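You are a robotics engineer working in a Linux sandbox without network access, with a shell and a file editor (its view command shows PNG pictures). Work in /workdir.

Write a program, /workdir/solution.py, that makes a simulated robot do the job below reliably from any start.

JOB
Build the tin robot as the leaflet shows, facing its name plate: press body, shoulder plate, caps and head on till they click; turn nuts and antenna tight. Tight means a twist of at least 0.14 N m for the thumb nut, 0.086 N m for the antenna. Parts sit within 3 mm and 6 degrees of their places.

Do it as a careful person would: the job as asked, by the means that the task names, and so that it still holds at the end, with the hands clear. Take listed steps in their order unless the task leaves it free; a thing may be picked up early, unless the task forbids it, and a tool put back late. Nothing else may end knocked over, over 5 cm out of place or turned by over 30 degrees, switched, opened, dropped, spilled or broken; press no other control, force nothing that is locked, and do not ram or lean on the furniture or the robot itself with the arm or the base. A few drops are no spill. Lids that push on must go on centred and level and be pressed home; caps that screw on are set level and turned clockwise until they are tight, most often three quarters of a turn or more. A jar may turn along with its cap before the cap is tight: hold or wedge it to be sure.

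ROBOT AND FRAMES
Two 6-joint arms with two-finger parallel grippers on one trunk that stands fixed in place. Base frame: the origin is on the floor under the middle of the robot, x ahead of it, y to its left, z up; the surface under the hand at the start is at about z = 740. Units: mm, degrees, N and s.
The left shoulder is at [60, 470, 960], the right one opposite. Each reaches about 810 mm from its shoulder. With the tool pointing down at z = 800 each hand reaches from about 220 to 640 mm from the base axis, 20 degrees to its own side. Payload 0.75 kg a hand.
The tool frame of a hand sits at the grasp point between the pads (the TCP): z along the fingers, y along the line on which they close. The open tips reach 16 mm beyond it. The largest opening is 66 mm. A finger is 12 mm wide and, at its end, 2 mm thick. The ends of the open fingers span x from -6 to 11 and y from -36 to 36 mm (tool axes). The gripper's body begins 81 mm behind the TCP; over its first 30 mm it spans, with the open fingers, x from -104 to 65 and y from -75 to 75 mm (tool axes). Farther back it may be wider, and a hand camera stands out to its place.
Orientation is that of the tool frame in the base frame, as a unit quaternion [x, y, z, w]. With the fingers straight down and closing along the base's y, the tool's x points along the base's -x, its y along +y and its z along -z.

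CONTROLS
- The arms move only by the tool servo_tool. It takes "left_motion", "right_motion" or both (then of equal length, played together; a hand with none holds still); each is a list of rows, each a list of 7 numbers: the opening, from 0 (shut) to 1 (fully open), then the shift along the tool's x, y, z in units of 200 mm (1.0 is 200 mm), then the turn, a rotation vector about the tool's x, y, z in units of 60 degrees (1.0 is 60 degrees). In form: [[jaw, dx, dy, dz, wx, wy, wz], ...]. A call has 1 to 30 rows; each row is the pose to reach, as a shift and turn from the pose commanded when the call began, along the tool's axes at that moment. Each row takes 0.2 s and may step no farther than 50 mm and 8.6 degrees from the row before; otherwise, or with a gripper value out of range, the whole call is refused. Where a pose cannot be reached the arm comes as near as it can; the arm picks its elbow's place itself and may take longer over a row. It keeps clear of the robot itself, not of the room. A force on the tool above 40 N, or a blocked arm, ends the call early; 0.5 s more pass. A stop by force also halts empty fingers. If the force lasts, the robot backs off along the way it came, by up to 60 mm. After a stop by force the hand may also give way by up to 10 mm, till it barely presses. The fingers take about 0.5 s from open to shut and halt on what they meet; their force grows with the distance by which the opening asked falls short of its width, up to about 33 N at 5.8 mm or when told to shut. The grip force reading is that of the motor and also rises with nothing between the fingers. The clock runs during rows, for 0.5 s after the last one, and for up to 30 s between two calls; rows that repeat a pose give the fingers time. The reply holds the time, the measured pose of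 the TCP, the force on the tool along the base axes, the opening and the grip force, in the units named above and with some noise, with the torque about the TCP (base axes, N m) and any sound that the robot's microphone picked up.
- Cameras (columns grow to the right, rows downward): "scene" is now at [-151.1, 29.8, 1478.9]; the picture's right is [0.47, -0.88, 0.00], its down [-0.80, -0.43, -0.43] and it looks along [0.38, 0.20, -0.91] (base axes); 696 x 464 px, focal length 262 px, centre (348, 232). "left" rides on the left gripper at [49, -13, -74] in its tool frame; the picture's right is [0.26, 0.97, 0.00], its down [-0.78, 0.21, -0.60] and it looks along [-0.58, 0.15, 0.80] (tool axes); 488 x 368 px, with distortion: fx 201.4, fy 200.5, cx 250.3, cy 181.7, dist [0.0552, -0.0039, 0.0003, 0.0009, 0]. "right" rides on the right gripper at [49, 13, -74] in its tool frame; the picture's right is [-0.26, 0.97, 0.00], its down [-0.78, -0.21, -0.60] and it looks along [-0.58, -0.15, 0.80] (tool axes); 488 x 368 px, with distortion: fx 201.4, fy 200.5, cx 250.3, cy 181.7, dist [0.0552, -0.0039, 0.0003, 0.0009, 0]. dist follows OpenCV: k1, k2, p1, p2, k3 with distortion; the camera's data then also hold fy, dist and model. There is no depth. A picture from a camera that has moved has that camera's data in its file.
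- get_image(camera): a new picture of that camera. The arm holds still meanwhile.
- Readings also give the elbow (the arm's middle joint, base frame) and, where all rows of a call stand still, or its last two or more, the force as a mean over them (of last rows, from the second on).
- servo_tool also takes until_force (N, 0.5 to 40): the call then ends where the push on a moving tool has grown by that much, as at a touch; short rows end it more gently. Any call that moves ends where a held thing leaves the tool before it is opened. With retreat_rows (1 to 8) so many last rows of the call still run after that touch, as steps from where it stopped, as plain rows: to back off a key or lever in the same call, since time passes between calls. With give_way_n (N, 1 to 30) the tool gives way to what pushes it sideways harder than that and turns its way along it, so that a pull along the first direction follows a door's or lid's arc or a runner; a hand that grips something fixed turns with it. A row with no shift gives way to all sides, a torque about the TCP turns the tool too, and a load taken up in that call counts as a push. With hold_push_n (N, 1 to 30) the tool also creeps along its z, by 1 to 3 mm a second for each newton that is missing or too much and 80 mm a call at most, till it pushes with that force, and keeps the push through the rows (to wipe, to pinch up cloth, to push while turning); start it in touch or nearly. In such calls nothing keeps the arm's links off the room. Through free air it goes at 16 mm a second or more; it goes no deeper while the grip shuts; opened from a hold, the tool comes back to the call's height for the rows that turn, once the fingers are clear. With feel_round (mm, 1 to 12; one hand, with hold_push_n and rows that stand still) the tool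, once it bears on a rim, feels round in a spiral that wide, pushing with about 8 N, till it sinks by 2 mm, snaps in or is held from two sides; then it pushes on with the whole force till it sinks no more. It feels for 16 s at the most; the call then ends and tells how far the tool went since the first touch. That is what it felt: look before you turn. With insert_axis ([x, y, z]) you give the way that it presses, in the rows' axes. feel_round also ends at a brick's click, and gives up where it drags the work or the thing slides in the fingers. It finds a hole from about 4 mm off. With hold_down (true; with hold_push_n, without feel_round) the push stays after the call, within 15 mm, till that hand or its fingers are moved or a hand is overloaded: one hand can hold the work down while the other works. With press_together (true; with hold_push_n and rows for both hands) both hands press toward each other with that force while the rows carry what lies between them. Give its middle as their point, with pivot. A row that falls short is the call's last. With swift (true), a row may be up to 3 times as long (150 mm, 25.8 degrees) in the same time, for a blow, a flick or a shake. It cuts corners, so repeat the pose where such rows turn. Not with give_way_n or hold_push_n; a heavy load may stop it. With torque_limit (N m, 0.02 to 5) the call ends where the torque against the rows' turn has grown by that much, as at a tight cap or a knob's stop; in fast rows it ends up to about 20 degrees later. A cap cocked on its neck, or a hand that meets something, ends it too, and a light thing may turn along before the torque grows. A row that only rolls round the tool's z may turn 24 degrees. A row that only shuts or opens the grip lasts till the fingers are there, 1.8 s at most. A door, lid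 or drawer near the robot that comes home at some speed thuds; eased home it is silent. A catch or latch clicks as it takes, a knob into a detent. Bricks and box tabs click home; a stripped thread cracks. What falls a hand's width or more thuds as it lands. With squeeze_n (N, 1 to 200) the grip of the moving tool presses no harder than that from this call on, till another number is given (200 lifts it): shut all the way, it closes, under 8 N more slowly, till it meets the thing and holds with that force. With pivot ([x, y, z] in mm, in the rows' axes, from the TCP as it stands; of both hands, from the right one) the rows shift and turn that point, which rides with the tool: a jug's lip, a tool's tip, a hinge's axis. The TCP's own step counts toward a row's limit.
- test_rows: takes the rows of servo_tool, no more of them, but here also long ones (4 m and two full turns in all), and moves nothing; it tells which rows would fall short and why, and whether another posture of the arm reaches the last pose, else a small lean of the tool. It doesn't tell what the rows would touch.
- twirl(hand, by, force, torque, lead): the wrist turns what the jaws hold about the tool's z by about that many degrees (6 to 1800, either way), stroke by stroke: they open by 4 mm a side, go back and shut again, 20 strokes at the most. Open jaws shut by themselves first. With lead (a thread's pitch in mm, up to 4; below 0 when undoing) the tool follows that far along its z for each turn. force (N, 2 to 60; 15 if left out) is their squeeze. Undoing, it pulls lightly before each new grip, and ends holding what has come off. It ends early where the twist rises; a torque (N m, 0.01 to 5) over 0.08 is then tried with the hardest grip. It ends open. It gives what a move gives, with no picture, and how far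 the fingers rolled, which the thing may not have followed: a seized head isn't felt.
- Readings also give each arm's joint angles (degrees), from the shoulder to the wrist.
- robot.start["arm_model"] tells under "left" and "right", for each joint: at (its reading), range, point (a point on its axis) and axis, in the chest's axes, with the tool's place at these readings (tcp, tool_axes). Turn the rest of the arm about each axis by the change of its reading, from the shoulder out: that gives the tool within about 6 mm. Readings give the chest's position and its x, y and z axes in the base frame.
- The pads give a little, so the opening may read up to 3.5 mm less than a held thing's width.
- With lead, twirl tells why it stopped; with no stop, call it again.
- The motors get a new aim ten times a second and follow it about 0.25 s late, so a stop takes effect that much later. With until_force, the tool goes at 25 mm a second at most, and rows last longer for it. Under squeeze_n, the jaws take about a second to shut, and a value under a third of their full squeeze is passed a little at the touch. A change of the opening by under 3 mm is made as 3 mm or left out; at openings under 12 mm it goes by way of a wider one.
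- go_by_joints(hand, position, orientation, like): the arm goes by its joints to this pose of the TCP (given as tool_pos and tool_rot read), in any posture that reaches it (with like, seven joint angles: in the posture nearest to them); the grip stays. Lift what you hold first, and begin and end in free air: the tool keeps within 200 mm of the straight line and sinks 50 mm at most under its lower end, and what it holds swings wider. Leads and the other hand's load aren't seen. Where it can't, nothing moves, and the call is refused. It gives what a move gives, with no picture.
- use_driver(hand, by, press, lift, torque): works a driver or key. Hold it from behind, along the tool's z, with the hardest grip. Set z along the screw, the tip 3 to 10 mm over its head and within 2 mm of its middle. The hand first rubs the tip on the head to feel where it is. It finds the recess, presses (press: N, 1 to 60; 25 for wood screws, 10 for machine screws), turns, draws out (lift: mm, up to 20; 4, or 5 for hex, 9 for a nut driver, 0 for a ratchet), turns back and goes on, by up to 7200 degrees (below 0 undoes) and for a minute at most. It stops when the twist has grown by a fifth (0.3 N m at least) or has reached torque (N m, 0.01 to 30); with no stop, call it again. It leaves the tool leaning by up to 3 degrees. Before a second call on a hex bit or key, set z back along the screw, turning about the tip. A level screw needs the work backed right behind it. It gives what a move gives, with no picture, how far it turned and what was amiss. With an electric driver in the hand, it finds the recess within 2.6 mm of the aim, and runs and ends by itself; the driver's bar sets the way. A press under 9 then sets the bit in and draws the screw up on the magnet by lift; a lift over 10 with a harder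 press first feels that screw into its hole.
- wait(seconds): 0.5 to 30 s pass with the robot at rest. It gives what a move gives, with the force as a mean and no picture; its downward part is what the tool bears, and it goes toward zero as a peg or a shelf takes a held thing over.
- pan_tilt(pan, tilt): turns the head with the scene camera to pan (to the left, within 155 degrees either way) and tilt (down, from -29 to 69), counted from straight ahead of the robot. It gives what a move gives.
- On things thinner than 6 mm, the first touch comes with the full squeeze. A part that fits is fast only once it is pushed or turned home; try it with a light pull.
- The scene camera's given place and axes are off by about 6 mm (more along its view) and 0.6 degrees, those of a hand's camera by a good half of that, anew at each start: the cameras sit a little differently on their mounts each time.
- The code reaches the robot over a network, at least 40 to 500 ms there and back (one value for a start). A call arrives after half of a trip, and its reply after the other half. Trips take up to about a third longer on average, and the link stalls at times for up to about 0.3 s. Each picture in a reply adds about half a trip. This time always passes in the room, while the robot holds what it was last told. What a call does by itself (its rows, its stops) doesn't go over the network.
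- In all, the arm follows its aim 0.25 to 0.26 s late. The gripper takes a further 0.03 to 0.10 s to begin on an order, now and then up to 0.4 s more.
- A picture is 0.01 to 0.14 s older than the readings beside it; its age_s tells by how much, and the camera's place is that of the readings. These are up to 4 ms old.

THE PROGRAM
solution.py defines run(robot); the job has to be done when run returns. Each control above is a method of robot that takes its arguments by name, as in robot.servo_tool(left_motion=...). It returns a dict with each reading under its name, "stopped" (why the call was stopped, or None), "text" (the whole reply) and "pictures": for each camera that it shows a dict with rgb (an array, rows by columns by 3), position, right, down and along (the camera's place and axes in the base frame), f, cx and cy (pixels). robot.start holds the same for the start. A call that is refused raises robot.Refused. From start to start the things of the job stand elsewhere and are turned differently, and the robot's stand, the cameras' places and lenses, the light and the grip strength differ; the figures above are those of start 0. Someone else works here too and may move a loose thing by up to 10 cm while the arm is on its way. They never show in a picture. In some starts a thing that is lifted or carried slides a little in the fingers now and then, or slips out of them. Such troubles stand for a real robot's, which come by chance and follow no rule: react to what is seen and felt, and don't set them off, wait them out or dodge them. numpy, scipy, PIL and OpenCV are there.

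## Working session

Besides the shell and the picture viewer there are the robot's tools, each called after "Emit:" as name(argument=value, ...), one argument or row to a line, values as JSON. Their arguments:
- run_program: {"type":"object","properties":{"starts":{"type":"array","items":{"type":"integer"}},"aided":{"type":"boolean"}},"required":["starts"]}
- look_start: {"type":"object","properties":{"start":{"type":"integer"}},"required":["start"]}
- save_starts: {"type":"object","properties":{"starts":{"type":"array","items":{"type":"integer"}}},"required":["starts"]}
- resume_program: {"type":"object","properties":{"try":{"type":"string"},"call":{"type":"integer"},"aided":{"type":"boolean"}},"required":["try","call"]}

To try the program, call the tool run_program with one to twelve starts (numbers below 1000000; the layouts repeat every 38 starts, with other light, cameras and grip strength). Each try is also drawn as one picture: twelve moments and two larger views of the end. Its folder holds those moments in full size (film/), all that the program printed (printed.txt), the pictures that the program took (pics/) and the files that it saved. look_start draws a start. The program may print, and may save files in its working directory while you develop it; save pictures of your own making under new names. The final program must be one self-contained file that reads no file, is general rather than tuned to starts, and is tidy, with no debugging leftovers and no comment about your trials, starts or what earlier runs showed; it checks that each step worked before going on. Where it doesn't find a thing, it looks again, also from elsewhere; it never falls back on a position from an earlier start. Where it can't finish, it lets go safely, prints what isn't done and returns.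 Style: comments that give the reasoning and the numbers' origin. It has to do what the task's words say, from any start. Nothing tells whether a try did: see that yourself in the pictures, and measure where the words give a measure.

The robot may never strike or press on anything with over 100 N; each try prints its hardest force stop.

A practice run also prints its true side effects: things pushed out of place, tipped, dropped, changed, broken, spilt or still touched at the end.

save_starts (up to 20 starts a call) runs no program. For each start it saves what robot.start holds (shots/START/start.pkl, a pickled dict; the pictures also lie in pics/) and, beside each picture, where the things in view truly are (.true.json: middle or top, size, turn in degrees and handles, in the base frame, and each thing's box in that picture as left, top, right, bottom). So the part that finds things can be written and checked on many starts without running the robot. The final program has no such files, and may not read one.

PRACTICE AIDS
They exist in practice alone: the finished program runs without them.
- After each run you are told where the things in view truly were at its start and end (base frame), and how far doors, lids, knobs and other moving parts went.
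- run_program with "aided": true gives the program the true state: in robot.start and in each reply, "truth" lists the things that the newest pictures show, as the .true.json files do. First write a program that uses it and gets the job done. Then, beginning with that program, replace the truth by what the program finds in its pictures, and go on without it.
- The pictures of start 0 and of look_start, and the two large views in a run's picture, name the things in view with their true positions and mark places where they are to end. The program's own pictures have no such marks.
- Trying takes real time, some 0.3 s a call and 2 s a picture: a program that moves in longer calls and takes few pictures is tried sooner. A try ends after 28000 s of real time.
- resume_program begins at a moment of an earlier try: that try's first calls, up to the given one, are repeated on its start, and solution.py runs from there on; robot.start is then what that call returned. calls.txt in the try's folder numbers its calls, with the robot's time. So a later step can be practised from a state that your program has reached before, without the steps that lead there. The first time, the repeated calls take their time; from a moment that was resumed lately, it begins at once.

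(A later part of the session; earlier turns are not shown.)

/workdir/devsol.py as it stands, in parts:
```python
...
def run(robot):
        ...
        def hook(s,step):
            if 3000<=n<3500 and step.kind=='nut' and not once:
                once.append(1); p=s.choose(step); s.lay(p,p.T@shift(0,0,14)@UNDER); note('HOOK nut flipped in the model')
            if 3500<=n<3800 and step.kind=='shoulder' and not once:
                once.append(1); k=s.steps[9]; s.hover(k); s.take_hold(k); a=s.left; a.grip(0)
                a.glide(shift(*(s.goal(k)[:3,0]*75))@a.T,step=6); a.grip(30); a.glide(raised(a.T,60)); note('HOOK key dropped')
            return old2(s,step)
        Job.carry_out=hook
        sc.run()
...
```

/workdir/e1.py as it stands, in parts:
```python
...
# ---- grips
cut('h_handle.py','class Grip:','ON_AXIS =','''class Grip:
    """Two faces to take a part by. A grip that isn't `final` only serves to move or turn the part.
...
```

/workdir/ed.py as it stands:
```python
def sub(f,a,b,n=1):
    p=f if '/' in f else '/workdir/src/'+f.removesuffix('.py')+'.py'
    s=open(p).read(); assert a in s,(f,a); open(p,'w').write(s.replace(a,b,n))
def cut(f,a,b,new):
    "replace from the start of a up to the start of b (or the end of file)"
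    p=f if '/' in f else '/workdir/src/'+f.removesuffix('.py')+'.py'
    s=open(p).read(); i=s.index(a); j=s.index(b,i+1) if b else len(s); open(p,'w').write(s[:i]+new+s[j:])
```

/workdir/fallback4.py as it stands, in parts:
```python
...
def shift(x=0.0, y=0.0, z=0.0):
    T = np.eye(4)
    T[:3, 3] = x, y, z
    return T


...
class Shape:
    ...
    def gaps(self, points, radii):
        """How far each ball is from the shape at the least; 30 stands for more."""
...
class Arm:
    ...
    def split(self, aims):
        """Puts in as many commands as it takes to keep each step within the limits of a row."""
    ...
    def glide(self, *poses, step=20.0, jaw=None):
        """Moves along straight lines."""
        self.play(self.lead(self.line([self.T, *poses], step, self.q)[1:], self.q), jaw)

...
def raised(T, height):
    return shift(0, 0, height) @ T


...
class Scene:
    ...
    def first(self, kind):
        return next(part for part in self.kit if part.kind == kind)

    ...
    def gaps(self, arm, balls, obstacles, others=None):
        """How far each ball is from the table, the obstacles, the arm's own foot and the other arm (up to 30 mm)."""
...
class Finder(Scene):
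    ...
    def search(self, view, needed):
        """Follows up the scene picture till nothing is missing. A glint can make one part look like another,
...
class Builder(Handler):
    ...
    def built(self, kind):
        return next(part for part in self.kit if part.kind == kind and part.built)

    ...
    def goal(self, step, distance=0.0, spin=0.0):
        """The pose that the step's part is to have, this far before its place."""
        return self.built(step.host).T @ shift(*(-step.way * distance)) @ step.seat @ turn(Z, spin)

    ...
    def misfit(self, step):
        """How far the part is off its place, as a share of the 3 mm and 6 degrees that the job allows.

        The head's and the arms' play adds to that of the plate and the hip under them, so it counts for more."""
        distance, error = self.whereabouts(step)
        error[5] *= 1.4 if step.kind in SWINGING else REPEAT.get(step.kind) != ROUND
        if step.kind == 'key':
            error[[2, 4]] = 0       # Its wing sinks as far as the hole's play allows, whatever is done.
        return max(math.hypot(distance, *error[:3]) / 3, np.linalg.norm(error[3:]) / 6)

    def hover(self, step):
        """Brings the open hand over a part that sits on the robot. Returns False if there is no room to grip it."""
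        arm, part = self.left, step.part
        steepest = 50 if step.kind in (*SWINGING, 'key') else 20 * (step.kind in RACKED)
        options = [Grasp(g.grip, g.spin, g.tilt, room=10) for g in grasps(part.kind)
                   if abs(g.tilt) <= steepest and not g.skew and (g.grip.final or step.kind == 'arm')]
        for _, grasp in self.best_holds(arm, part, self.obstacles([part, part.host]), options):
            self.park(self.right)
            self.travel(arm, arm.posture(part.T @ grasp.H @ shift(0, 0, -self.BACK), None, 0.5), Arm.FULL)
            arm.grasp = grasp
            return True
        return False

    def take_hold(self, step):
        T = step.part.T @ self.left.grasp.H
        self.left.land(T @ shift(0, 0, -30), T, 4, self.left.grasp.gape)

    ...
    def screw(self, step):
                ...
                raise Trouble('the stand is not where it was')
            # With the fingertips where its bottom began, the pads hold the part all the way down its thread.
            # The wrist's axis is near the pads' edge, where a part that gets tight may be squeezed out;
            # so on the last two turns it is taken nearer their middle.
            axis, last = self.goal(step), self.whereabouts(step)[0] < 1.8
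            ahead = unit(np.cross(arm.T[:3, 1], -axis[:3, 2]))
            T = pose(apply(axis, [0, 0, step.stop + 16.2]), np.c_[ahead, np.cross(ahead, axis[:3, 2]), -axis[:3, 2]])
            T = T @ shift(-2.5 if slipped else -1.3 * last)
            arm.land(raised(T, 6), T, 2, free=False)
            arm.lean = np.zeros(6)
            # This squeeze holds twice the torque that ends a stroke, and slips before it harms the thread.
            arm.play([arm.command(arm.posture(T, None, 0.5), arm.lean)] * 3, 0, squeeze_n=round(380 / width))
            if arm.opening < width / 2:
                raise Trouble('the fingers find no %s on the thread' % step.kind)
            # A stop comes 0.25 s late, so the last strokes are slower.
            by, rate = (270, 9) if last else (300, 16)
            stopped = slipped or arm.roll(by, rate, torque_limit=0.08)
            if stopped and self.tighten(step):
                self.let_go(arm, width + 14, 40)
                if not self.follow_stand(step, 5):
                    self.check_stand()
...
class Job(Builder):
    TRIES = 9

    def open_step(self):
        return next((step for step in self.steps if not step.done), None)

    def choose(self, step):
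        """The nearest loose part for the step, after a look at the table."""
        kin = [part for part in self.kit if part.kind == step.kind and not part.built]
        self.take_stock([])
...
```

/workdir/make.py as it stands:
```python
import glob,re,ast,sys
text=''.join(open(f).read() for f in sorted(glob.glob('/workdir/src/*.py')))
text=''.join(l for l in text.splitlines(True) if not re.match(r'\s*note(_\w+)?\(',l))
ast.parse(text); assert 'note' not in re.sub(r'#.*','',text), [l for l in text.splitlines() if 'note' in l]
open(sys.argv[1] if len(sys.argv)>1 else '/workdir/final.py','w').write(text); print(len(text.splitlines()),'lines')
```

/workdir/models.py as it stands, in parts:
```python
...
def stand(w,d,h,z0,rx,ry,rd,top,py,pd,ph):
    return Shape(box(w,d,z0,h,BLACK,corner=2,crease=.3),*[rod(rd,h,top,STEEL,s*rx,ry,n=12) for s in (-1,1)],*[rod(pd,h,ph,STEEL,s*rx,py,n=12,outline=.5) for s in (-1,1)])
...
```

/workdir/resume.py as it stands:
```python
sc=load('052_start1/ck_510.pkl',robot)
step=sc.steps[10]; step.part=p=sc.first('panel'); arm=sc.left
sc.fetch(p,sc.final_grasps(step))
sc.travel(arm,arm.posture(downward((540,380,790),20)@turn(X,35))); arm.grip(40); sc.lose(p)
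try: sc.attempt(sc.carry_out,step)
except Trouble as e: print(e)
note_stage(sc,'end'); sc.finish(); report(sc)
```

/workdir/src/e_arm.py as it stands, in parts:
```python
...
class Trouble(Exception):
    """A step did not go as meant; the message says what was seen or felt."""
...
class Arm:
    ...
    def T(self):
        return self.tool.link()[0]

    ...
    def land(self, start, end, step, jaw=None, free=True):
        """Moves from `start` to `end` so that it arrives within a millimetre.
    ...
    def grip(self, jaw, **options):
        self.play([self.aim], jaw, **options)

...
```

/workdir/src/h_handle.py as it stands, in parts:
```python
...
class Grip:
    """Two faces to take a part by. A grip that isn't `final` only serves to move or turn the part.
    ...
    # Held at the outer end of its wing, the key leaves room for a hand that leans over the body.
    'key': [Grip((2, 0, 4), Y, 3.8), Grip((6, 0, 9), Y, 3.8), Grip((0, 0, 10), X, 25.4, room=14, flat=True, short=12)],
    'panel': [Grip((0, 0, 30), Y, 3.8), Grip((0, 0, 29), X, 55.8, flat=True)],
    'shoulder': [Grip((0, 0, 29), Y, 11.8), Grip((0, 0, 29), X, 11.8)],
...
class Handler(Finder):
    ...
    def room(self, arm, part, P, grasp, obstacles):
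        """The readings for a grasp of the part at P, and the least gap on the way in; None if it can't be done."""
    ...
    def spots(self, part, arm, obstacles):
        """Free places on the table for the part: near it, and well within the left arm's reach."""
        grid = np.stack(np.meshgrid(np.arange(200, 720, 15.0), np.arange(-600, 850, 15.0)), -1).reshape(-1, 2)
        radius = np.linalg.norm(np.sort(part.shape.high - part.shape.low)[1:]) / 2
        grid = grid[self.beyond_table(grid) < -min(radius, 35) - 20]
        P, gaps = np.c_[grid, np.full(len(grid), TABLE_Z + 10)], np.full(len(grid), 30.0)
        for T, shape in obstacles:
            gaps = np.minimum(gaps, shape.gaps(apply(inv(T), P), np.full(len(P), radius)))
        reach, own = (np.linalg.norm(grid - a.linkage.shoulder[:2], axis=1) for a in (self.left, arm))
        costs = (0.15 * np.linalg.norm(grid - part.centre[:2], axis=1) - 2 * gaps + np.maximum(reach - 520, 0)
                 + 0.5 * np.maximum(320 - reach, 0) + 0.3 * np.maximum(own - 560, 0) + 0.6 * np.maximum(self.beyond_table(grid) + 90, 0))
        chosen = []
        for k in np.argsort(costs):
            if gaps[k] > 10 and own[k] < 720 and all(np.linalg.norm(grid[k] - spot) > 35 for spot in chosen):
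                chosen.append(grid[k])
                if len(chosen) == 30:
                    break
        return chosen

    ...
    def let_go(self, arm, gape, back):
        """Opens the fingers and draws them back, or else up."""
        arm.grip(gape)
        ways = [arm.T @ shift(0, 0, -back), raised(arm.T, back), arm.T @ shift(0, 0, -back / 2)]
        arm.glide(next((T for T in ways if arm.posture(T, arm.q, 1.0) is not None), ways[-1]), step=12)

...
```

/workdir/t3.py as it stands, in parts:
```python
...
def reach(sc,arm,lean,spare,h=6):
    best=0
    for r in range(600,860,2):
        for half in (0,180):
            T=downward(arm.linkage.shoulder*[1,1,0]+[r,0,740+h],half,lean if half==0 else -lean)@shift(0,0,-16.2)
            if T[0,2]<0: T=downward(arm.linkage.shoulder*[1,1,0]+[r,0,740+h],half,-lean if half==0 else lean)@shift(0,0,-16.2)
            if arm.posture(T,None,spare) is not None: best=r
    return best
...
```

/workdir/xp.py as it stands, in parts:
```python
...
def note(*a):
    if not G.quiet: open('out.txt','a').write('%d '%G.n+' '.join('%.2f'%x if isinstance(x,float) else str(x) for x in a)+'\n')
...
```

```bash
cd /workdir && cat > /tmp/edit.py <<'EOF'
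import sys; sys.path.insert(0,'/workdir')
from ed import *
sub('i_build','''            arm.land(raised(T, 6), T, 2, free=False)
            arm.lean = np.zeros(6)
''','''            arm.land(raised(T, 6), T, 2, free=False)
            if arm.T[2, 3] > T[2, 3] + 4:
                raise Trouble('the fingers met something on the way to the %s' % step.kind)
            arm.lean = np.zeros(6)
''')
sub('j_job','TRIES = 9','TRIES = 15')
sub('h_handle','''        chosen = []
        for k in np.argsort(costs):
            if gaps[k] > 10''','''        if self.built('stand').guess:
            costs += 0.7 * np.maximum(160 - np.linalg.norm(grid - self.built('stand').T[:2, 3], axis=1), 0)
        chosen = []
        for k in np.argsort(costs):
            if gaps[k] > 10''')
sub('i_build','''        if step.kind == 'key':
            error[[2, 4]] = 0       # Its wing sinks as far as the hole's play allows, whatever is done.
        return max(''','''        if step.kind == 'key':
            error[:] = 0        # Its hole holds it within 3 degrees of tilt and 4 of swing, so only its depth can be wrong.
        return max(''')
sub('h_handle','''    'key': [Grip((2, 0, 4), Y, 3.8), Grip((6, 0, 9), Y, 3.8), Grip((0, 0, 10), X, 25.4, room=14, flat=True, short=12)],
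''','''    # Under the robot's arm, only the lowest of these grips is still in reach.
    'key': [Grip((2, 0, 4), Y, 3.8), Grip((6, 0, 9), Y, 3.8), Grip((0, 0, 10), X, 25.4, room=14, flat=True, short=12),
            Grip((8, 0, -2), Y, 3.8, False)],
''')
sub('i_build',"(g.grip.final or step.kind == 'arm')]","(g.grip.final or step.kind in ('arm', 'key'))]")
EOF
python /tmp/edit.py; grep -n "def built\|def first" -A3 src/*.py; grep -n "'key'" src/b_parts.py -A4 | head -30; grep -n "def land" -A32 src/e_arm.py
```

```text
src/f_scene.py:66:    def first(self, kind):
src/f_scene.py-67-        return next(part for part in self.kit if part.kind == kind)
src/f_scene.py-68-
src/f_scene.py-69-    def put(self, part, host, T, spread, about=None):
--
src/i_build.py:60:    def built(self, kind):
src/i_build.py-61-        return next(part for part in self.kit if part.kind == kind and part.built)
src/i_build.py-62-
src/i_build.py-63-    def corridor(self, start, end):
76:    'key': Shape(box(25.4, 36, -1.9, 1.9, STEEL, corner=9.4, at=FRONT), box(42, 3.6, -1.8, 1.8, STEEL, x=-33.7)),
77-    'panel': Shape(box(55.8, 3.8, 0, 35.2, CREAM),
78-                   *[Mark(rect(6.4, 6.4), colour, shift(x, -2, 8.8) @ FRONT)
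79-                     for x, colour in ((-13.3, RED), (-4.4, YELLOW), (13.3, BLUE))]),
80-    'rack': Shape(box(149.8, 44, 0, 14, WOOD, corner=1), box(7.5, 13.6, 14, 26.6, WOOD, 12.2, crease=0.2, outline=0.3)),
--
98:RACKED = {'key': (55, 0, 23), 'panel': (-39.5, 0, 4)}       # Where these two stand in the rack's slot.
99-# After how many degrees about its z a part looks the same again; ROUND parts are tried in steps of 15.
100-ROUND = 15
101-REPEAT = {'stand': 360, 'leg': ROUND, 'nut': ROUND, 'cap': ROUND, 'ring': ROUND, 'crown': ROUND, 'antenna': ROUND,
102-          'hip': 180, 'shoulder': 180}
--
119:         'antenna': [turn(X, -8)[:3, 1], Z], 'key': [Y, turn(Y, 19)[:3, 2]]}
120-
121-
122-def half_turns(kind):
123-    middle = shift(*SHAPES[kind].centre)
223:    def land(self, start, end, step, jaw=None, free=True):
224-        """Moves from `start` to `end` so that it arrives within a millimetre.
225-
226-        A joint stops anywhere within its band of friction, unless it is drawn there from a known side.
227-        So every joint is first wound back beyond that band. A landing in free air also teaches the bias."""
228-        path = self.line([start, end], step, self.q)
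229-        travel = path[-1] - path[0]
230-        self.lean = np.where(np.abs(travel) > [0.5, 0.1, 0.1, 0.5, 0.5, 0.5], np.sign(travel), [1, 1, 1, 1, 0, 1])
231-        back = self.command(path[0], -self.lean) - self.lean * np.maximum(0.3 - 0.3 * np.abs(travel), 0)
232-        self.play([back, back] + [self.command(q, self.lean) for q in path[1:]], jaw)
233-        if free and self.sure:
234-            self.bias += 0.3 * np.clip(self.q - path[-1], -0.4, 0.4)
235-
236-    def bend(self, force):
237-        """What to add to the command for the tool to push with this force (N, base axes) and in no other way."""
238-        T, axes, points = self.linkage.frames(self.q)
239-        return self.GIVE * (np.cross(axes, T[:3, 3] - points) @ force) / 1000
240-
241-    def grip(self, jaw, **options):
242-        self.play([self.aim], jaw, **options)
243-
244-    def roll(self, by, rate, **options):
245-        """Turns the wrist alone, clockwise by so many degrees, `rate` to a row. Returns whether it was stopped."""
246-        count = max(math.ceil(abs(by) / rate), 1)
247-        rows = [[self.jaw / self.FULL, 0, 0, 0, 0, 0, float(by * k / count / 60)] for k in range(1, count + 1)]
248-        self.call('servo_tool', **{self.side + '_motion': rows}, **options)
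249-        self.aim = self.aim + [0, 0, 0, 0, 0, by * self.linkage.sign]
250-        if self.stopped:
251-            self.lose_aim()
252-        return bool(self.stopped)
```

```bash
cd /workdir && grep -h "stroke" runs/07[0-9]*/out.txt runs/06*/out.txt runs/05[5-9]*/out.txt 2>/dev/null | python -c "
import sys,re,numpy as np
z=[]
for l in sys.stdin:
    m=re.search(r'\[(.*?)\]',l)
    if m:
        v=[float(x) for x in m.group(1).split()]
        if len(v)==3: z.append(v[2])
z=np.array(z); print(len(z),np.percentile(z,[0,1,50,99,100]))
"
```

```text
1295 [-3.37   -2.42   -0.49    2.8226  9.14  ]
```

```bash
cd /workdir && cat > /tmp/edit.py <<'EOF'
import sys; sys.path.insert(0,'/workdir')
from ed import *
sub('h_handle','''        if self.built('stand').guess:
            costs += 0.7 * np.maximum(160 - np.linalg.norm(grid - self.built('stand').T[:2, 3], axis=1), 0)
''','''        if (stand := self.first('stand')).guess:        # Right beside the growing robot, the hands have little room.
            costs += 0.7 * np.maximum(160 - np.linalg.norm(grid - stand.T[:2, 3], axis=1), 0)
''')
sub('/workdir/devsol.py','''            return old2(s,step)
''','''            if 3800<=n<4000 and step.kind=='shoulder' and not once:
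                once.append(1); k=s.steps[9]; s.hover(k); s.take_hold(k); a=s.left; a.grip(0)
                a.glide(shift(*(s.goal(k)[:3,0]*8))@a.T,step=2); s.let_go(a,a.grasp.gape,s.BACK); note('HOOK key pulled')
            return old2(s,step)
''')
EOF
python /tmp/edit.py; grep "stroke" runs/07[0-9]*/out.txt runs/06*/out.txt runs/05[5-9]*/out.txt 2>/dev/null | python -c "
import sys,re
for l in sys.stdin:
    m=re.search(r'\[(.*?)\]',l)
    if m:
        v=[float(x) for x in m.group(1).split()]
        if len(v)==3 and v[2]>3.3: print(l.strip())
"; python make.py /tmp/f.py; timeout 500 python hv2.py 0 1 2 3 4 5 6 7 8 9 10 11 12 13 14 15 16 17 18 19 20 2>&1 | tail -22
```

```text
runs/067_start59/out.txt:317   stroke 1.87 [ 1.45 -4.81  9.14] 0.00 -134.69 0.08 False
runs/059_start13/out.txt:452   stroke 0.78 [ 4.07 -0.1   5.6 ] 0.00 164.22 -0.08 True
runs/059_start13/out.txt:457   stroke 0.78 [3.81 0.08 5.72] 3.20 164.90 -0.03 True
runs/059_start13/out.txt:462   stroke 0.78 [3.6  0.59 5.11] 4.40 165.01 -0.06 True
runs/059_start13/out.txt:467   stroke 0.78 [ 2.79 -0.03  5.33] 0.00 164.49 0.04 True
runs/059_start13/out.txt:472   stroke 0.78 [3.92 0.39 5.41] 3.40 164.50 0.01 True
runs/059_start13/out.txt:477   stroke 0.78 [ 4.   -0.33  5.22] 5.00 164.53 -0.03 True
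runs/059_start13/out.txt:482   stroke 0.78 [3.99 1.76 5.3 ] 4.00 164.33 -0.01 True
runs/059_start13/out.txt:487   stroke 0.78 [ 4.61 -0.09  5.49] 4.20 164.65 0.01 True
runs/059_start13/out.txt:492   stroke 0.78 [ 3.89 -0.14  5.32] 5.80 164.09 -0.04 True
runs/059_start13/out.txt:497   stroke 0.78 [4.02 0.49 5.4 ] 6.40 164.75 0.02 True
3270 lines
0 r474 rel83 old l [30] | a l [20] | b l [30]
1 r480 rel-141 old l [30] | a l [20] | b l [30]
2 r390 rel-55 old l [30] | a l [20] | b l [30]
3 r402 rel-4 old l [] | a l [20] | b l []
4 r456 rel126 old l [30] | a l [20] | b l [30]
5 r450 rel-50 old l [] | a l [20] | b l []
6 r403 rel27 old l [30] | a l [20] | b l [30]
7 r446 rel-60 old l [30] | a l [20] | b l [30]
8 r512 rel-139 old l [30] | a l [20] | b l [30]
9 r388 rel8 old l [] | a l [20] | b l []
10 r412 rel-51 old l [30] | a l [20] | b l [30]
11 r438 rel-55 old l [30] | a l [20] | b l [30]
12 r404 rel-15 old l [] | a l [20] | b l []
13 no layout
14 r438 rel136 old l [30] | a l [20] | b l [30]
15 no layout
16 r349 rel34 old l [30] | a l [20] | b l [30]
17 r412 rel-163 old l [30] | a l [20] | b l [30]
18 r428 rel-45 old l [] | a l [20] | b l [30]
19 r434 rel-51 old l [30] | a l [20] | b l [30]
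20 r484 rel-135 old l [30] | a l [20] | b l [30]
```

```bash
cd /workdir && cp devsol.py solution.py
```

```text
(no output)
```

Emit:
run_program(
  starts=[3803,3808],
  aided=true,
)

```text
start 3803: the program ran to its end; ended at 1854 s after 1057 calls; force stops 0; side effects: none; picture: runs/091_start3803/film.png
truly, at the start (base frame, mm): robot stand middle [559.0, 45.0, 790.0], turned -39.0 degrees; robot foot middle [455.0, -97.0, 748.0], turned 44.0 degrees; robot leg middle [441.0, 78.0, 763.0], turned 130.0 degrees; robot foot middle [338.0, 103.0, 748.0], turned 16.0 degrees; robot leg middle [421.0, 24.0, 763.0], turned 74.0 degrees; hip plate middle [340.0, 282.0, 745.0], turned 147.0 degrees; spring motor middle [444.0, 322.0, 757.0], turned 92.0 degrees; chest panel middle [596.0, 330.0, 761.0], turned -71.0 degrees; winding key middle [620.0, 260.0, 763.0], turned -71.0 degrees; robot arm middle [432.0, -406.0, 748.0], turned 162.0 degrees; robot arm middle [354.0, -269.0, 748.0], turned 71.0 degrees; neck ring middle [615.0, -71.0, 745.0], turned 76.0 degrees; crown disc middle [593.0, -230.0, 745.0], turned -167.0 degrees; thumb nut middle [478.0, 447.0, 747.0], turned 61.0 degrees; thumb nut middle [485.0, 395.0, 747.0], turned 124.0 degrees; robot body middle [470.0, 216.0, 768.0], turned -51.0 degrees
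truly, at the end (base frame, mm): robot stand middle [396.0, 227.0, 790.0], turned -32.0 degrees; robot foot middle [412.0, 210.0, 764.0], turned -33.0 degrees; robot leg middle [381.0, 244.0, 795.0], turned 94.0 degrees; robot foot middle [375.0, 233.0, 764.0], turned -32.0 degrees; robot leg middle [418.0, 219.0, 795.0], turned 33.0 degrees; hip plate middle [399.0, 231.0, 823.0], turned 148.0 degrees; chest panel middle [387.0, 213.0, 869.0], turned -33.0 degrees; robot arm middle [425.0, 176.0, 909.0], turned -32.0 degrees; robot arm middle [339.0, 230.0, 909.0], turned -31.0 degrees; neck ring middle [399.0, 231.0, 906.0], turned 58.0 degrees; crown disc middle [400.0, 232.0, 955.0], turned -153.0 degrees; robot body middle [399.0, 231.0, 859.0], turned -33.0 degrees; shoulder plate middle [399.0, 231.0, 907.0], turned 148.0 degrees; shoulder cap middle [442.0, 204.0, 925.0], turned -124.0 degrees; shoulder cap middle [356.0, 259.0, 925.0], turned 74.0 degrees; robot head middle [399.0, 232.0, 940.0], turned -31.0 degrees
The robot is built.

start 3808: the program ran to its end; ended at 1699 s after 988 calls; force stops 0; side effects: none; picture: runs/091_start3808/film.png
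truly, at the start (base frame, mm): robot stand middle [440.0, 47.0, 790.0], turned -178.0 degrees; robot foot middle [280.0, 247.0, 748.0], turned 2.0 degrees; robot leg middle [675.0, 343.0, 763.0], turned -72.0 degrees; robot foot middle [304.0, 498.0, 748.0], turned -178.0 degrees; robot leg middle [492.0, 156.0, 763.0], turned -93.0 degrees; hip plate middle [443.0, 355.0, 745.0], turned -169.0 degrees; spring motor middle [363.0, 233.0, 757.0], turned -15.0 degrees; chest panel middle [546.0, 376.0, 761.0], turned -93.0 degrees; winding key middle [543.0, 302.0, 763.0], turned -93.0 degrees; robot arm middle [426.0, -418.0, 748.0], turned -87.0 degrees; robot arm middle [344.0, -331.0, 748.0], turned 44.0 degrees; neck ring middle [306.0, 98.0, 745.0], turned -3.0 degrees; crown disc middle [418.0, -113.0, 745.0], turned -37.0 degrees; thumb nut middle [725.0, 387.0, 747.0], turned -173.0 degrees; thumb nut middle [598.0, 19.0, 747.0], turned 55.0 degrees; robot body middle [514.0, 499.0, 768.0], turned 151.0 degrees
truly, at the end (base frame, mm): robot stand middle [418.0, 194.0, 790.0], turned -93.0 degrees; robot foot middle [411.0, 172.0, 764.0], turned -93.0 degrees; robot leg middle [422.0, 172.0, 795.0], turned -150.0 degrees; robot foot middle [413.0, 217.0, 764.0], turned -92.0 degrees; robot leg middle [425.0, 215.0, 795.0], turned -144.0 degrees; hip plate middle [424.0, 194.0, 823.0], turned 87.0 degrees; chest panel middle [403.0, 196.0, 869.0], turned -94.0 degrees; winding key middle [426.0, 151.0, 869.0], turned -94.0 degrees; robot arm middle [388.0, 145.0, 909.0], turned -93.0 degrees; robot arm middle [394.0, 247.0, 909.0], turned -94.0 degrees; neck ring middle [424.0, 194.0, 906.0], turned 82.0 degrees; crown disc middle [418.0, -113.0,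 745.0], turned -37.0 degrees; robot body middle [424.0, 194.0, 859.0], turned -93.0 degrees; shoulder plate middle [424.0, 194.0, 907.0], turned 87.0 degrees; shoulder cap middle [421.0, 143.0, 925.0], turned -50.0 degrees; shoulder cap middle [427.0, 245.0, 925.0], turned 146.0 degrees
Trouble: no free way was found for the left arm.
Trouble: no free way was found for the left arm.
Trouble: no free way was found for the left arm.
Trouble: no hand can get at the head.
Trouble: no free way was found for the left arm.
Trouble: no free way was found for the left arm.
Trouble: no free way was found for the left arm.
Trouble: no hand can get at the head.
Trouble: no free way was found for the left arm.
Trouble: no free way was found for the left arm.
Trouble: no free way was found for the left arm.
Trouble: no hand can get at the head.
Trouble: no free way was found for the left arm.
Trouble: no free way was found for the left arm.
Trouble: no free way was found for the left arm.
Giving up, as it failed 15 times over. Not done: head, crown, antenna.
```

```bash
cd /workdir && cp fallback4.py solution.py; grep -n -v "^[0-9]*     " runs/091_start3808/out.txt | sed -n '/done ring/,$p' | cut -c1-200 | head -120
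```

```text
921:811 CHECKPOINT done ring real 1713
922:811    truth [[-0.3, 6.0, 160.6, 0.0, 0.0, 175.0]]
923:812 move head right [12.   0.  18.5] 0 90 0 [ 571.03 -210.49  760.82] [305.   47.6 760.8]
926:817   grasp miss [ 0.06 -0.31 -0.06  0.12 -0.08 -0.22] [1.3 0.8 2.1] [ 0.1  -0.08  0.19 -0.02 -0.14  0.03]
928:820   in hand [-0.3   0.38  0.1  -0.03 -0.07 -0.29] 36.90
930:822   in hand [-0.21  0.37  0.23 -0.34  0.03 -0.03] 36.90
931:823   set down miss [ 1.92 -0.23 -0.48 -0.02  0.36  0.09] [-3.  -4.8  4.9]
932:825 move head left [ 0.   0.  20.3] 0 -45 0 [303.03  74.76 760.8 ] [335.  45. 740.]
933:827 CHECKPOINT TROUBLE no free way was found for the left arm real 1739
937:833 move head left [ 0.   0.  20.3] 0 -45 0 [303.03  74.76 760.8 ] [335.  45. 740.]
938:833 CHECKPOINT TROUBLE no free way was found for the left arm real 1749
942:838 move head left [ 0.   0.  20.3] 0 -45 0 [303.03  74.76 760.8 ] [335.  45. 740.]
943:838 CHECKPOINT TROUBLE no free way was found for the left arm real 1757
947:843 shove left [303.03  74.76 760.8 ] [-15.    25.98   0.  ] [[ -0.17 307.49]
948: [  0.3   67.03]
949: [ -0.94 759.99]]
950:845 CHECKPOINT TROUBLE no hand can get at the head real 1771
954:856 lead [284.12 120.94 752.  ] 1 0 ['head']
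955:858 CHECKPOINT view real 1785
962:858   faces head -1.0 0
963:858   found head [274.89 127.28 760.81] [-0.  1.  0.] -149.59
964:858 lead [274.89 127.28 760.81] 0 1 []
965:860 CHECKPOINT view real 1790
968:860 move head right [ 0.   0.  20.3] 0 -140 0 [274.87 127.76 760.82] [305.   47.6 760.8]
971:865   grasp miss [-1.4  -0.05  0.4   0.13 -0.38  0.25] [-4.8 -8.4  2.6] [ 0.12 -0.09  0.21  0.1  -0.18  0.01]
973:868   in hand [-0.2   0.39 -1.63  0.05  0.67 -0.05] 52.90
975:870   in hand [-0.19  0.31 -1.54 -0.28  0.42 -0.3 ] 52.90
976:871   set down miss [-2.01 -0.37  1.03  0.17 -0.36  0.08] [-3.5 -4.9  4.9]
977:873 move head left [ 0.   0.  20.3] 0 -45 0 [305.41  77.13 760.81] [335.  45. 740.]
978:875 CHECKPOINT TROUBLE no free way was found for the left arm real 1817
982:880 move head left [ 0.   0.  20.3] 0 -45 0 [305.41  77.13 760.81] [335.  45. 740.]
983:880 CHECKPOINT TROUBLE no free way was found for the left arm real 1827
987:885 move head left [ 0.   0.  20.3] 0 -45 0 [305.41  77.13 760.81] [335.  45. 740.]
988:885 CHECKPOINT TROUBLE no free way was found for the left arm real 1836
992:891 shove right [305.41  77.13 760.81] [ -0. -30.   0.] [[  0.   305.41]
993: [  0.64  63.96]
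994: [ -0.77 756.1 ]]
995:895 CHECKPOINT TROUBLE no hand can get at the head real 1853
999:904 lead [312.8  -16.13 752.  ] 1 0 ['head']
1000:907 CHECKPOINT view real 1869
1007:907   faces head -1.0 0
1008:907   found head [305.86  -6.48 760.8 ] [-0.  1.  0.] 179.89
1009:907 lead [305.86  -6.48 760.8 ] 0 1 []
1010:910 CHECKPOINT view real 1875
1014:910 move head left [ 0.   0.  20.3] 180 90 0 [305.88  -6.29 760.8 ] [305.01  47.6  760.8 ]
1017:914   grasp miss [-0.58  0.09 -0.71  0.1   0.2   0.11] [ 1.7 -1.5  1.9] [ 0.19  0.02  0.06 -0.06 -0.15  0.19]
1019:917   in hand [ 0.   -1.01  0.26 -0.55  0.07 -0.4 ] 52.90
1021:919   in hand [ 0.04 -0.97  0.3  -0.67  0.06 -0.24] 52.90
1022:920   set down miss [1.31 0.77 0.1  0.13 0.13 0.06] [ 0.4 -0.4  5.8]
1023:922 move head left [ 0.   0.  20.3] 0 -45 0 [305.77  76.33 760.82] [335.  45. 740.]
1024:923 CHECKPOINT TROUBLE no free way was found for the left arm real 1899
1028:929 move head left [ 0.   0.  20.3] 0 -45 0 [305.77  76.33 760.82] [335.  45. 740.]
1029:929 CHECKPOINT TROUBLE no free way was found for the left arm real 1911
1033:934 move head left [ 0.   0.  20.3] 0 -45 0 [305.77  76.33 760.82] [335.  45. 740.]
1034:934 CHECKPOINT TROUBLE no free way was found for the left arm real 1920
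1038:939 shove left [305.77  76.33 760.82] [-15.    25.98   0.  ] [[ -0.17 310.23]
1039: [  0.3   68.6 ]
1040: [ -0.94 759.99]]
1041:941 CHECKPOINT TROUBLE no hand can get at the head real 1934
1045:952 lead [278.23 123.15 752.  ] 1 0 ['head']
1046:954 CHECKPOINT view real 1947
1053:954   faces head -1.0 0
1054:954   found head [273.01 129.71 760.81] [-0.  1.  0.] -178.95
1055:954 lead [273.01 129.71 760.81] 0 1 []
1056:956 CHECKPOINT view real 1951
1059:956 move head left [ 0.   0.  20.3] 180 110 0 [273.   129.93 760.82] [305.01  47.6  760.8 ]
1062:959   grasp miss [ 0.19  0.98  0.5   0.31 -0.09 -0.33] [ 0.9 -1.2  2.6] [ 0.11  0.04  0.03  0.01 -0.15  0.18]
1064:962   in hand [ 0.06  1.56 -0.86  1.64 -0.19 -0.94] 52.90
1066:964   in hand [ 0.05  1.36 -0.9   1.64 -0.2  -1.04] 52.90
1067:965   set down miss [ 0.45 -1.21 -0.2   0.   -0.05  0.32] [-0.7  0.8  4.5]
1068:967 move head left [ 0.   0.  20.3] 0 -45 0 [303.85  75.34 760.81] [335.  45. 740.]
1069:968 CHECKPOINT TROUBLE no free way was found for the left arm real 1969
1073:973 move head left [ 0.   0.  20.3] 0 -45 0 [303.85  75.34 760.81] [335.  45. 740.]
1074:973 CHECKPOINT TROUBLE no free way was found for the left arm real 1981
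1078:978 move head left [ 0.   0.  20.3] 0 -45 0 [303.85  75.34 760.81] [335.  45. 740.]
1079:978 CHECKPOINT TROUBLE no free way was found for the left arm real 1989
1080:981 CHECKPOINT end real 1993
```

View /workdir/runs/091_start3808/film.png

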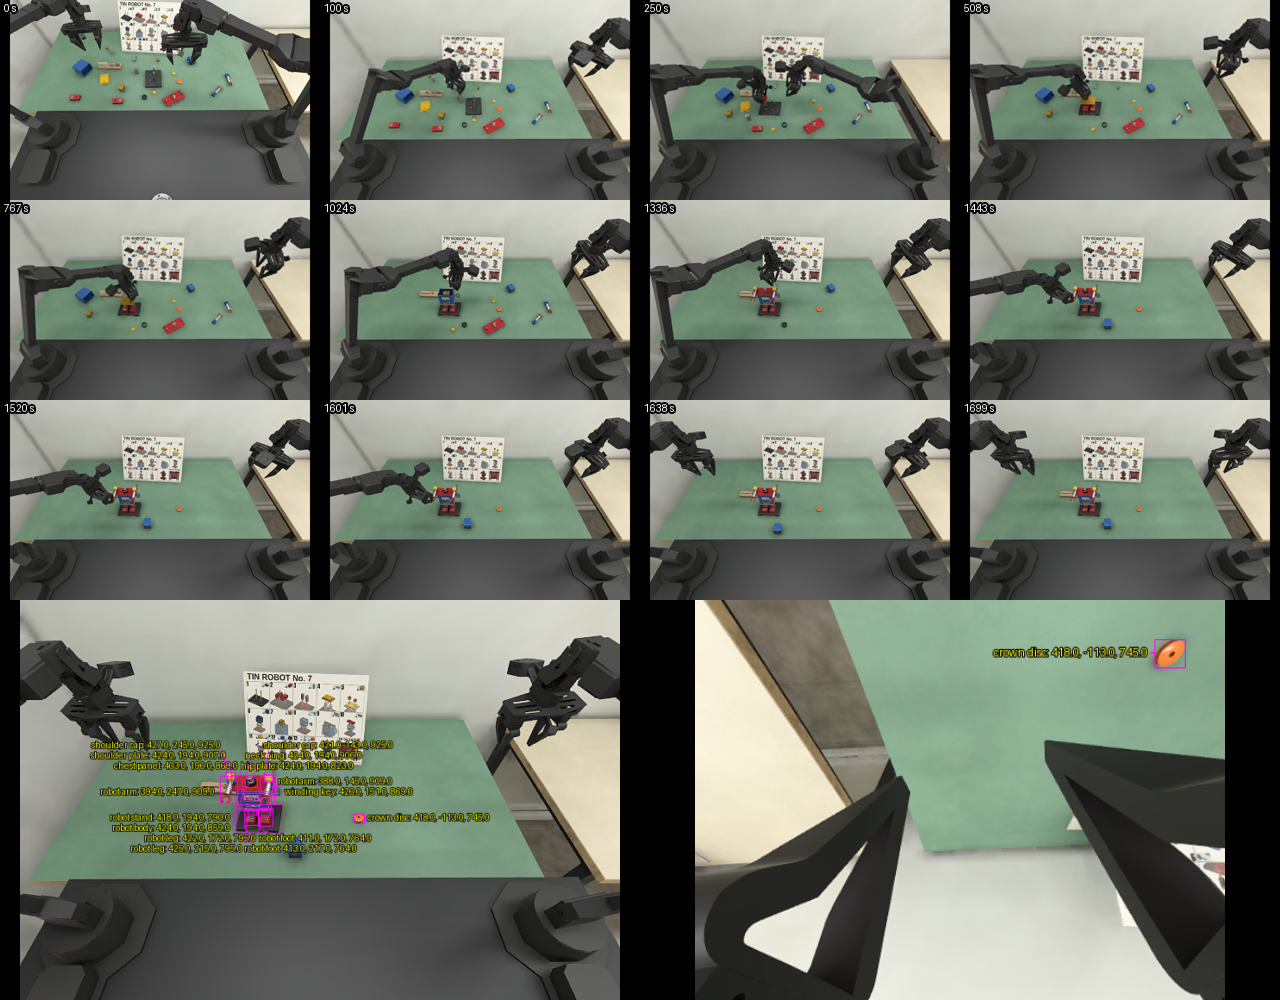

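```bash
cd /workdir && cat src/f_scene.py
```

```text
# ---------------------------------------------------------------------------
# What the program knows of the table, and how the arms move over it.
# ---------------------------------------------------------------------------

def downward(point, yaw=0.0, pitch=0.0):
    """A tool pointing down with its camera behind it as it faces `yaw`; `pitch` swings the fingers ahead."""
    return shift(*point) @ turn(Z, yaw) @ turn(Y, 180 - pitch)


def raised(T, height):
    return shift(0, 0, height) @ T


class Part:
    """A thing on the table, in a hand or in its place; its chain leads from the base frame to it."""

    def __init__(self, kind):
        self.kind, self.shape = kind, SHAPES[kind]
        self.guess, self.links = None, []       # It has no guess while it is missing.
        self.host = None                        # The part or arm that it rides on.
        self.built = kind == 'stand'
        self.ups = RESTS[kind][:1]              # Which of its directions may be upward.
        self.doubted = False                    # Whether its place rests on one picture alone.
        self.whence = np.zeros(3)               # Where it was before it was lost.
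        self.misses = 0                         # How often in a row a hand has gone for it in vain.

    @property
    def chain(self):
        host = self.host
        return ([] if host is None else [host.tool] if isinstance(host, Arm) else host.chain) + self.links

    @property
    def root(self):
        return self.host.root if isinstance(self.host, Part) else self

    @property
    def T(self):
        return follow(self.chain)[0]

    @property
    def centre(self):
        return apply(self.T, self.shape.centre)


class Scene:
    def __init__(self, robot):
        self.robot, self.belief = robot, Belief()
        self.left, self.right = self.arms = [Arm(robot, side, self.belief) for side in ('left', 'right')]
        self.left.other, self.right.other = self.right, self.left
        self.fixtures = [(np.eye(4), DECK)]     # The poses and shapes of what is only in the way.
        self.table = None                       # The outline of the table's top, as far as it was seen.
        self.kit = [Part(kind) for kind in SHAPES for _ in range(2 if kind in TWINS else 1)]
        for part in self.kit:
            if part.kind in RACKED:
                self.put(part, self.first('rack'), shift(*RACKED[part.kind]), [1, 0.5, 0.5, 2, 1, 1])
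        for arm in self.arms:
            self.place_camera(arm)

    @property
    def parts(self):
        """The parts whose places are known."""
        return [part for part in self.kit if part.root.guess]

    def first(self, kind):
        return next(part for part in self.kit if part.kind == kind)

    def put(self, part, host, T, spread, about=None):
        """Gives the part a new guess: T in the frame of its host, which is a part, an arm or None for the table.

        The spread counts along the host's axes, and its turns are about the part's middle or the point `about`."""
        self.forget(part)
        middle = shift(*(apply(T, part.shape.centre) if about is None else about))
        part.guess = self.belief.add(Guess(middle), spread)
        part.host, part.links = host, [part.guess, inv(middle) @ T]
        if host in self.arms:
            host.held = part

    def lay(self, part, T, slack=3.0, spin=4.0):
        self.put(part, None, T, [slack, slack, 0.15, 0.1, 0.1, spin])
        part.ups = [T[2, :3]]

    def forget(self, part):
        self.belief.drop(part.guess)
        if part.host in self.arms:
            part.host.held = None
        part.guess, part.links, part.host = None, [], None

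    def lose(self, part):
        """A part that fell or was struck may lie any way up."""
        part.whence = part.centre if part.guess else part.whence
        self.forget(part)
        part.ups = RESTS[part.kind]

    # Looking.

    def fingers(self, viewer, arm, weight=0.0):
        chain = [Back(viewer.mount)] + ([] if arm is viewer else [Back(viewer.tool), arm.tool])
        return [Sighting(viewer.picture, FINGERS[s], chain + [shift(0, s * arm.opening / 2, 0)], weight) for s in BOTH]

    def place_camera(self, arm):
        """The fingers show where the hand's camera truly sits. Their long edges are easily taken for
        one another, so the fit is begun from all over the mount's scatter, and the best one is kept."""
        start, fingers, fits = self.belief.save(), self.fingers(arm, arm, 1.0), []
        for offset in product((-4, 0, 4), (-4, 0, 4), (-9, -3, 3, 9)):
            for reaches in ((14, 8, 4), (8, 4, 2)):
                self.belief.restore(start)
                arm.mount.move([*offset, 0, 0, 0])
                self.belief.fit(fingers, reaches)
                offset = arm.mount.away_from(arm.told_mount)[:3]
            fits.append((sum(finger.support for finger in fingers), self.belief.save()))
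        self.belief.restore(max(fits, key=lambda fit: fit[0])[1])
        note('camera', arm.side, arm.mount.away_from(arm.told_mount), np.sort([fit[0] / 2 for fit in fits])[::-4])

    def sightings(self, viewer, wanted):
        """The wanted parts as the viewer's last picture should show them, followed by all that may hide them."""
        eye = [Back(viewer.mount), Back(viewer.tool)]
        found = [Sighting(viewer.picture, part.shape, eye + part.chain) for part in wanted]
        found += [Sighting(viewer.picture, part.shape, eye + part.chain, 0.0) for part in self.parts if part not in wanted]
        found += [Sighting(viewer.picture, PALM, eye + [viewer.other.tool], 0.0), Sighting(viewer.picture, DECK, eye, 0.0)]
        return found + self.fingers(viewer, viewer) + self.fingers(viewer, viewer.other)

    def snap(self, viewer, parts, reach):
        """Shifts the guesses so that the parts cover the right colours, up to `reach` pixels away.

        The clearest thing goes first. The search is widened to three times the doubt: till the two arms have
        seen a thing in common, what the one has found may be 50 pixels off in the other's picture."""
        cov, picture, roots = self.belief.cov, viewer.picture, list(dict.fromkeys(part.root for part in parts))
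        while roots:
            options = []
            for root in roots:
                sightings = self.sightings(viewer, [part for part in parts if part.root is root])
                chain = sightings[0].chain + [shift(*sightings[0].shape.centre)]
                T = follow(chain)[0]
                doubt = picture.f[0] * math.sqrt(np.linalg.eigvalsh(self.belief.doubt(chain)[:3, :3])[-1]) / np.linalg.norm(T[:3, 3])
                if doubt > 3 or self.belief.cov is cov:
                    options.append((*best_shift(sightings, int(np.clip(3 * doubt, reach, 60))), root, chain, T))
            if not any(option[1] > 0.08 for option in options):
                break
            offset, merit, root, chain, T = max(options, key=lambda option: option[1])
            note('    snap', root.kind, offset, merit)
            ray = picture.rays(picture.project(T[:3, 3]) + offset)[0]
            self.belief.pin(chain, pose(ray * np.linalg.norm(T[:3, 3]), T), [1.5, 1.5, 1.5, 99, 99, 99])
            roots.remove(root)
        self.belief.cov = cov

    def fit(self, viewers, parts, reaches=(6, 3, 2), search=0):
        """Fits the parts to the viewers' last pictures. Returns the share of each part's edges that was found.

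        A part that isn't found must not bend the calibration, so the fit is then made again without it.
        Of what is built, some 75 % of the edges are found if it is in its place, and 10 % if it has moved."""
        def attempt(chosen):
            if search:
                self.snap(viewers[0], chosen, search)
            sightings = [self.sightings(viewer, chosen) for viewer in viewers]
            self.belief.fit([s for view in sightings for s in view], reaches)
            return sightings

        saved = self.belief.save()
        views = attempt(parts)
        if search and self.belief.jump(saved) > 6:
            # So wide a jump rather means that things on the table are not where they were thought to be.
            note('  jump', self.belief.jump(saved), [part.kind for part in parts])
            self.belief.restore(saved)
            for root in {part.root for part in parts if part.root.host is None}:
                self.belief.loosen(root.guess, [10, 10, 0, 0, 0, 5])
            saved = self.belief.save()
            views = attempt(parts)
        seen = {part: sum(view[k].seen for view in views) for k, part in enumerate(parts)}
        found = {part: sum(view[k].seen * view[k].support for view in views) / max(seen[part], 8)
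                 for k, part in enumerate(parts)}
        for part in parts:
            # The side of a leg that lies mirrors the table, which hides a quarter of its edges.
            found[part] /= 0.75 if part.kind == 'leg' and abs(part.T[2, 2]) < 0.5 else 1
        note_fit(self, viewers, views, parts, found, seen, self.belief.jump(saved))
        self.seen, self.hidden = seen, [part for part in parts if seen[part] < 8]
        built = [(seen[part], found[part]) for part in parts if part.built]
        self.robot_seen = sum(count * share for count, share in built) >= 0.33 * sum(count for count, _ in built)
        # In a wide search, the few edges of a part that is all but hidden could as well be another's.
        good = [part for part in parts if found[part] > FOUND or seen[part] < (0.1 if search else 8)]
        if len(good) < len(parts):
            self.belief.restore(saved)
            if good:
                attempt(good)
        return found

    def look(self, viewers, parts, **how):
        for viewer in viewers:
            viewer.shoot()
        return self.fit(viewers, parts, **how)

    def aimed(self, arm, point, axes, distance, spot=(0, -0.2)):
        """The tool's pose with these axes that has the point in view just beyond the fingertips."""
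        return pose(point - axes[:3, :3] @ apply(arm.mount.value, unit([*spot, 1]) * distance), axes)

    # Keeping clear.

    def obstacles(self, skip=()):
        return [(part.T, part.shape) for part in self.parts
                if part not in skip and not isinstance(part.host, Arm)] + self.fixtures

    def load(self, arm):
        """The balls of what the arm holds, in the tool's axes."""
        return moved(inv(arm.T) @ arm.held.T, arm.held.shape.balls) if arm.held else np.zeros((0, 4))

    def gaps(self, arm, balls, obstacles, others=None):
        """How far each ball is from the table, the obstacles, the arm's own foot and the other arm (up to 30 mm)."""
        P, r = balls[:, :3], balls[:, 3]
        gaps = np.minimum(P[:, 2] - TABLE_Z - r, 30)
        for T, shape in obstacles:
            gaps = np.minimum(gaps, shape.gaps(apply(inv(T), P), r))
        foot = np.linalg.norm(P[:, :2] - arm.linkage.shoulder[:2], axis=1) - r - 110
        gaps = np.minimum(gaps, np.where(r < Arm.GIRTH, np.maximum(foot, P[:, 2] - r - arm.linkage.shoulder[2] - 50), 30))
        if others is None:
            others = np.r_[arm.other.balls(), moved(arm.other.T, self.load(arm.other))]
        if len(others):
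            # The robot refuses moves that bring its arms within some 20 mm of each other.
            gaps = np.minimum(gaps, (cdist(P, others[:, :3]) - others[:, 3]).min(1) - r - 20)
        return gaps

    def free(self, arm, corners, obstacles, margin, ends=(0, -1)):
        """Whether a path of readings keeps the margin clear of everything, or as much as its given ends allow."""
        path = [corners[0]]
        for a, b in zip(corners, corners[1:]):
            path += list(np.linspace(a, b, 2 + int((np.abs(b - a) * [10, 10, 7, 4, 4, 2]).sum() / 14))[1:])
        load, opening = self.load(arm), max(arm.opening, arm.jaw)
        balls = np.array([np.r_[arm.balls(q, opening), moved(arm.tool.at(q)[0], load)] for q in path])
        gaps = self.gaps(arm, balls.reshape(-1, 4), obstacles).reshape(len(path), -1)
        wanted = np.full(gaps.shape, margin)
        for end in ends:
            away = np.linalg.norm(balls[..., :3] - balls[end, :, :3], axis=2)
            wanted = np.minimum(wanted, gaps[end].min() - 1.5 + 0.12 * away)
        return (gaps >= wanted).all()

    def exits(self, arm, q, height, obstacles, margin):
        """Yields free ways from q up to a height: straight up, toward the shoulder or out to a side."""
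        T = arm.tool.at(q)[0]
        inward = heading(arm.linkage.shoulder - T[:3, 3])
        asides = [shift(*(turn(Z, inward + angle)[:3, 0] * length)) for angle, length in (
            (0, 0), (0, 50), (90, 60), (-90, 60), (180, 60), (0, 120), (60, 130), (-60, 130), (0, 220))]
        if arm.held and height > T[2, 3]:
            # What falls may bounce by half its height, so a load only goes up away from the table's edge, if it can.
            options = [shift(*(turn(Z, angle)[:3, 0] * length)) for length in (0, 50, 100, 150) for angle in range(0, 360, 30)]
            asides[:0] = islice((aside for aside in options[11:] if self.beyond_table((aside @ T)[:2, 3]) < (TABLE_Z - height) * 0.6), 8)
        for aside in asides:
            low, top = (arm.posture(aside @ raised(T, max(z - T[2, 3], 0)), q, 1.0) for z in (0, height))
            for way in ([q, top], [q, low, top]):
                if all(p is not None for p in way) and self.free(arm, way, obstacles, margin, [0]):
                    yield way
                    break

    def route(self, arm, goal):
        """The lowest free path: a part that slips has the least way to fall."""
        obstacles = self.obstacles()
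        for margin in (15.0, 7.0):
            if self.free(arm, [arm.q, goal], obstacles, margin):
                return [goal]
            for height in (815, 860, 910, 970, 1040, 1120):
                ups, downs = (list(islice(self.exits(arm, q, height, obstacles, margin), 3)) for q in (arm.q, goal))
                for up, down in product(ups, downs):
                    if self.free(arm, [up[-1], down[-1]], obstacles, margin):
                        return up[1:] + down[::-1]
        return None

    def travel(self, arm, goal, jaw=None):
        """Takes the arm through free air to these readings; the other arm makes way if need be."""
        if goal is None:
            raise Trouble('a place is out of reach of the %s arm' % arm.side)
        # Each call counts from the one before, so the command drifts: by a millimetre in ten calls.
        if not arm.sure or arm.calls > 10 and not arm.held:
            arm.regain_aim()
        jaw = arm.jaw if jaw is None else jaw
        balls = np.r_[arm.balls(goal, max(arm.opening, jaw)), moved(arm.tool.at(goal)[0], self.load(arm))]
        crowded = (self.gaps(arm, balls, ()) < np.minimum(self.gaps(arm, balls, (), ()), 5)).any()
        corners = None if crowded and not self.parked(arm.other) else self.route(arm, goal)
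        if corners is None and not self.parked(arm.other) and not arm.other.held:
            self.park(arm.other)
            corners = self.route(arm, goal)
        if corners is None:
            raise Trouble('no free way was found for the %s arm' % arm.side)
        aims, last = [], arm.q
        for q in corners:
            if np.abs(q - last).max() > 0.2 or q is goal:
                # The arm follows 0.25 s late; a repeated row keeps it from cutting the corner.
                aims += arm.lead([q], last) * (1 if q is goal else 2)
                last = q
        # The way is only known to be free for the fingers as they are, so they open wider at its end.
        arm.play(aims, min(jaw, arm.jaw))
        if jaw > arm.jaw:
            arm.grip(jaw)

    def rest_posture(self, arm):
        """High up and on the arm's own side, with the wrist rolled as it is."""
        inward = -np.sign(arm.linkage.shoulder[1])
        return np.array([arm.linkage.sign * inward * 10, -12, 100, 0, 85, arm.q[5]])

    def parked(self, arm):
        return np.abs(arm.q - self.rest_posture(arm)).max() < 4

    def park(self, arm):
        if not self.parked(arm):
            goal = self.rest_posture(arm)
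            if self.route(arm, goal) is None:
                raise Trouble('the %s arm has no free way out' % arm.side)
            self.travel(arm, goal)

    def watch(self, viewer, point, subjects, worker_postures=()):
        """Brings the viewer's camera to where it sees the most of the subjects from the side, clear of the other arm."""
        worker, obstacles = viewer.other, self.obstacles()
        others = np.concatenate([worker.balls(q) for q in [worker.q, *worker_postures]]
                                + [moved(worker.T, self.load(worker))])
        facing = heading(point - viewer.linkage.shoulder)
        sightings = [s for s in self.sightings(viewer, subjects) if s.chain[1:2] and isinstance(s.chain[1], Back)]
        places = [follow(s.chain[2:])[0] for s in sightings]
        own, options = self.fingers(viewer, viewer), []
        for yaw in facing + np.arange(-75, 76, 15):
            for pitch in (45, 30, 15, 60):
                for distance in (190, 215, 240, 280):
                    T = self.aimed(viewer, point, downward(point, yaw, pitch), distance)
                    q = viewer.posture(T)
                    if q is None or self.gaps(viewer, viewer.balls(q, Arm.FULL), obstacles, others).min() < 12:
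                        continue
                    for s, place in zip(sightings, places):
                        s.chain = [inv(T @ viewer.mount.value) @ place]
                    lay_out(sightings + own, 5)
                    merit = np.sqrt([s.weights.sum() for s in sightings[:len(subjects)]]).prod() ** (1 / len(subjects))
                    options.append((merit * (1 - np.abs(q - viewer.q).sum() / 3000), q))
                    break
        for _, q in sorted(options, key=lambda option: -option[0])[:4]:
            if self.route(viewer, q) is not None:
                self.travel(viewer, q, Arm.FULL)
                return True
        return False
```

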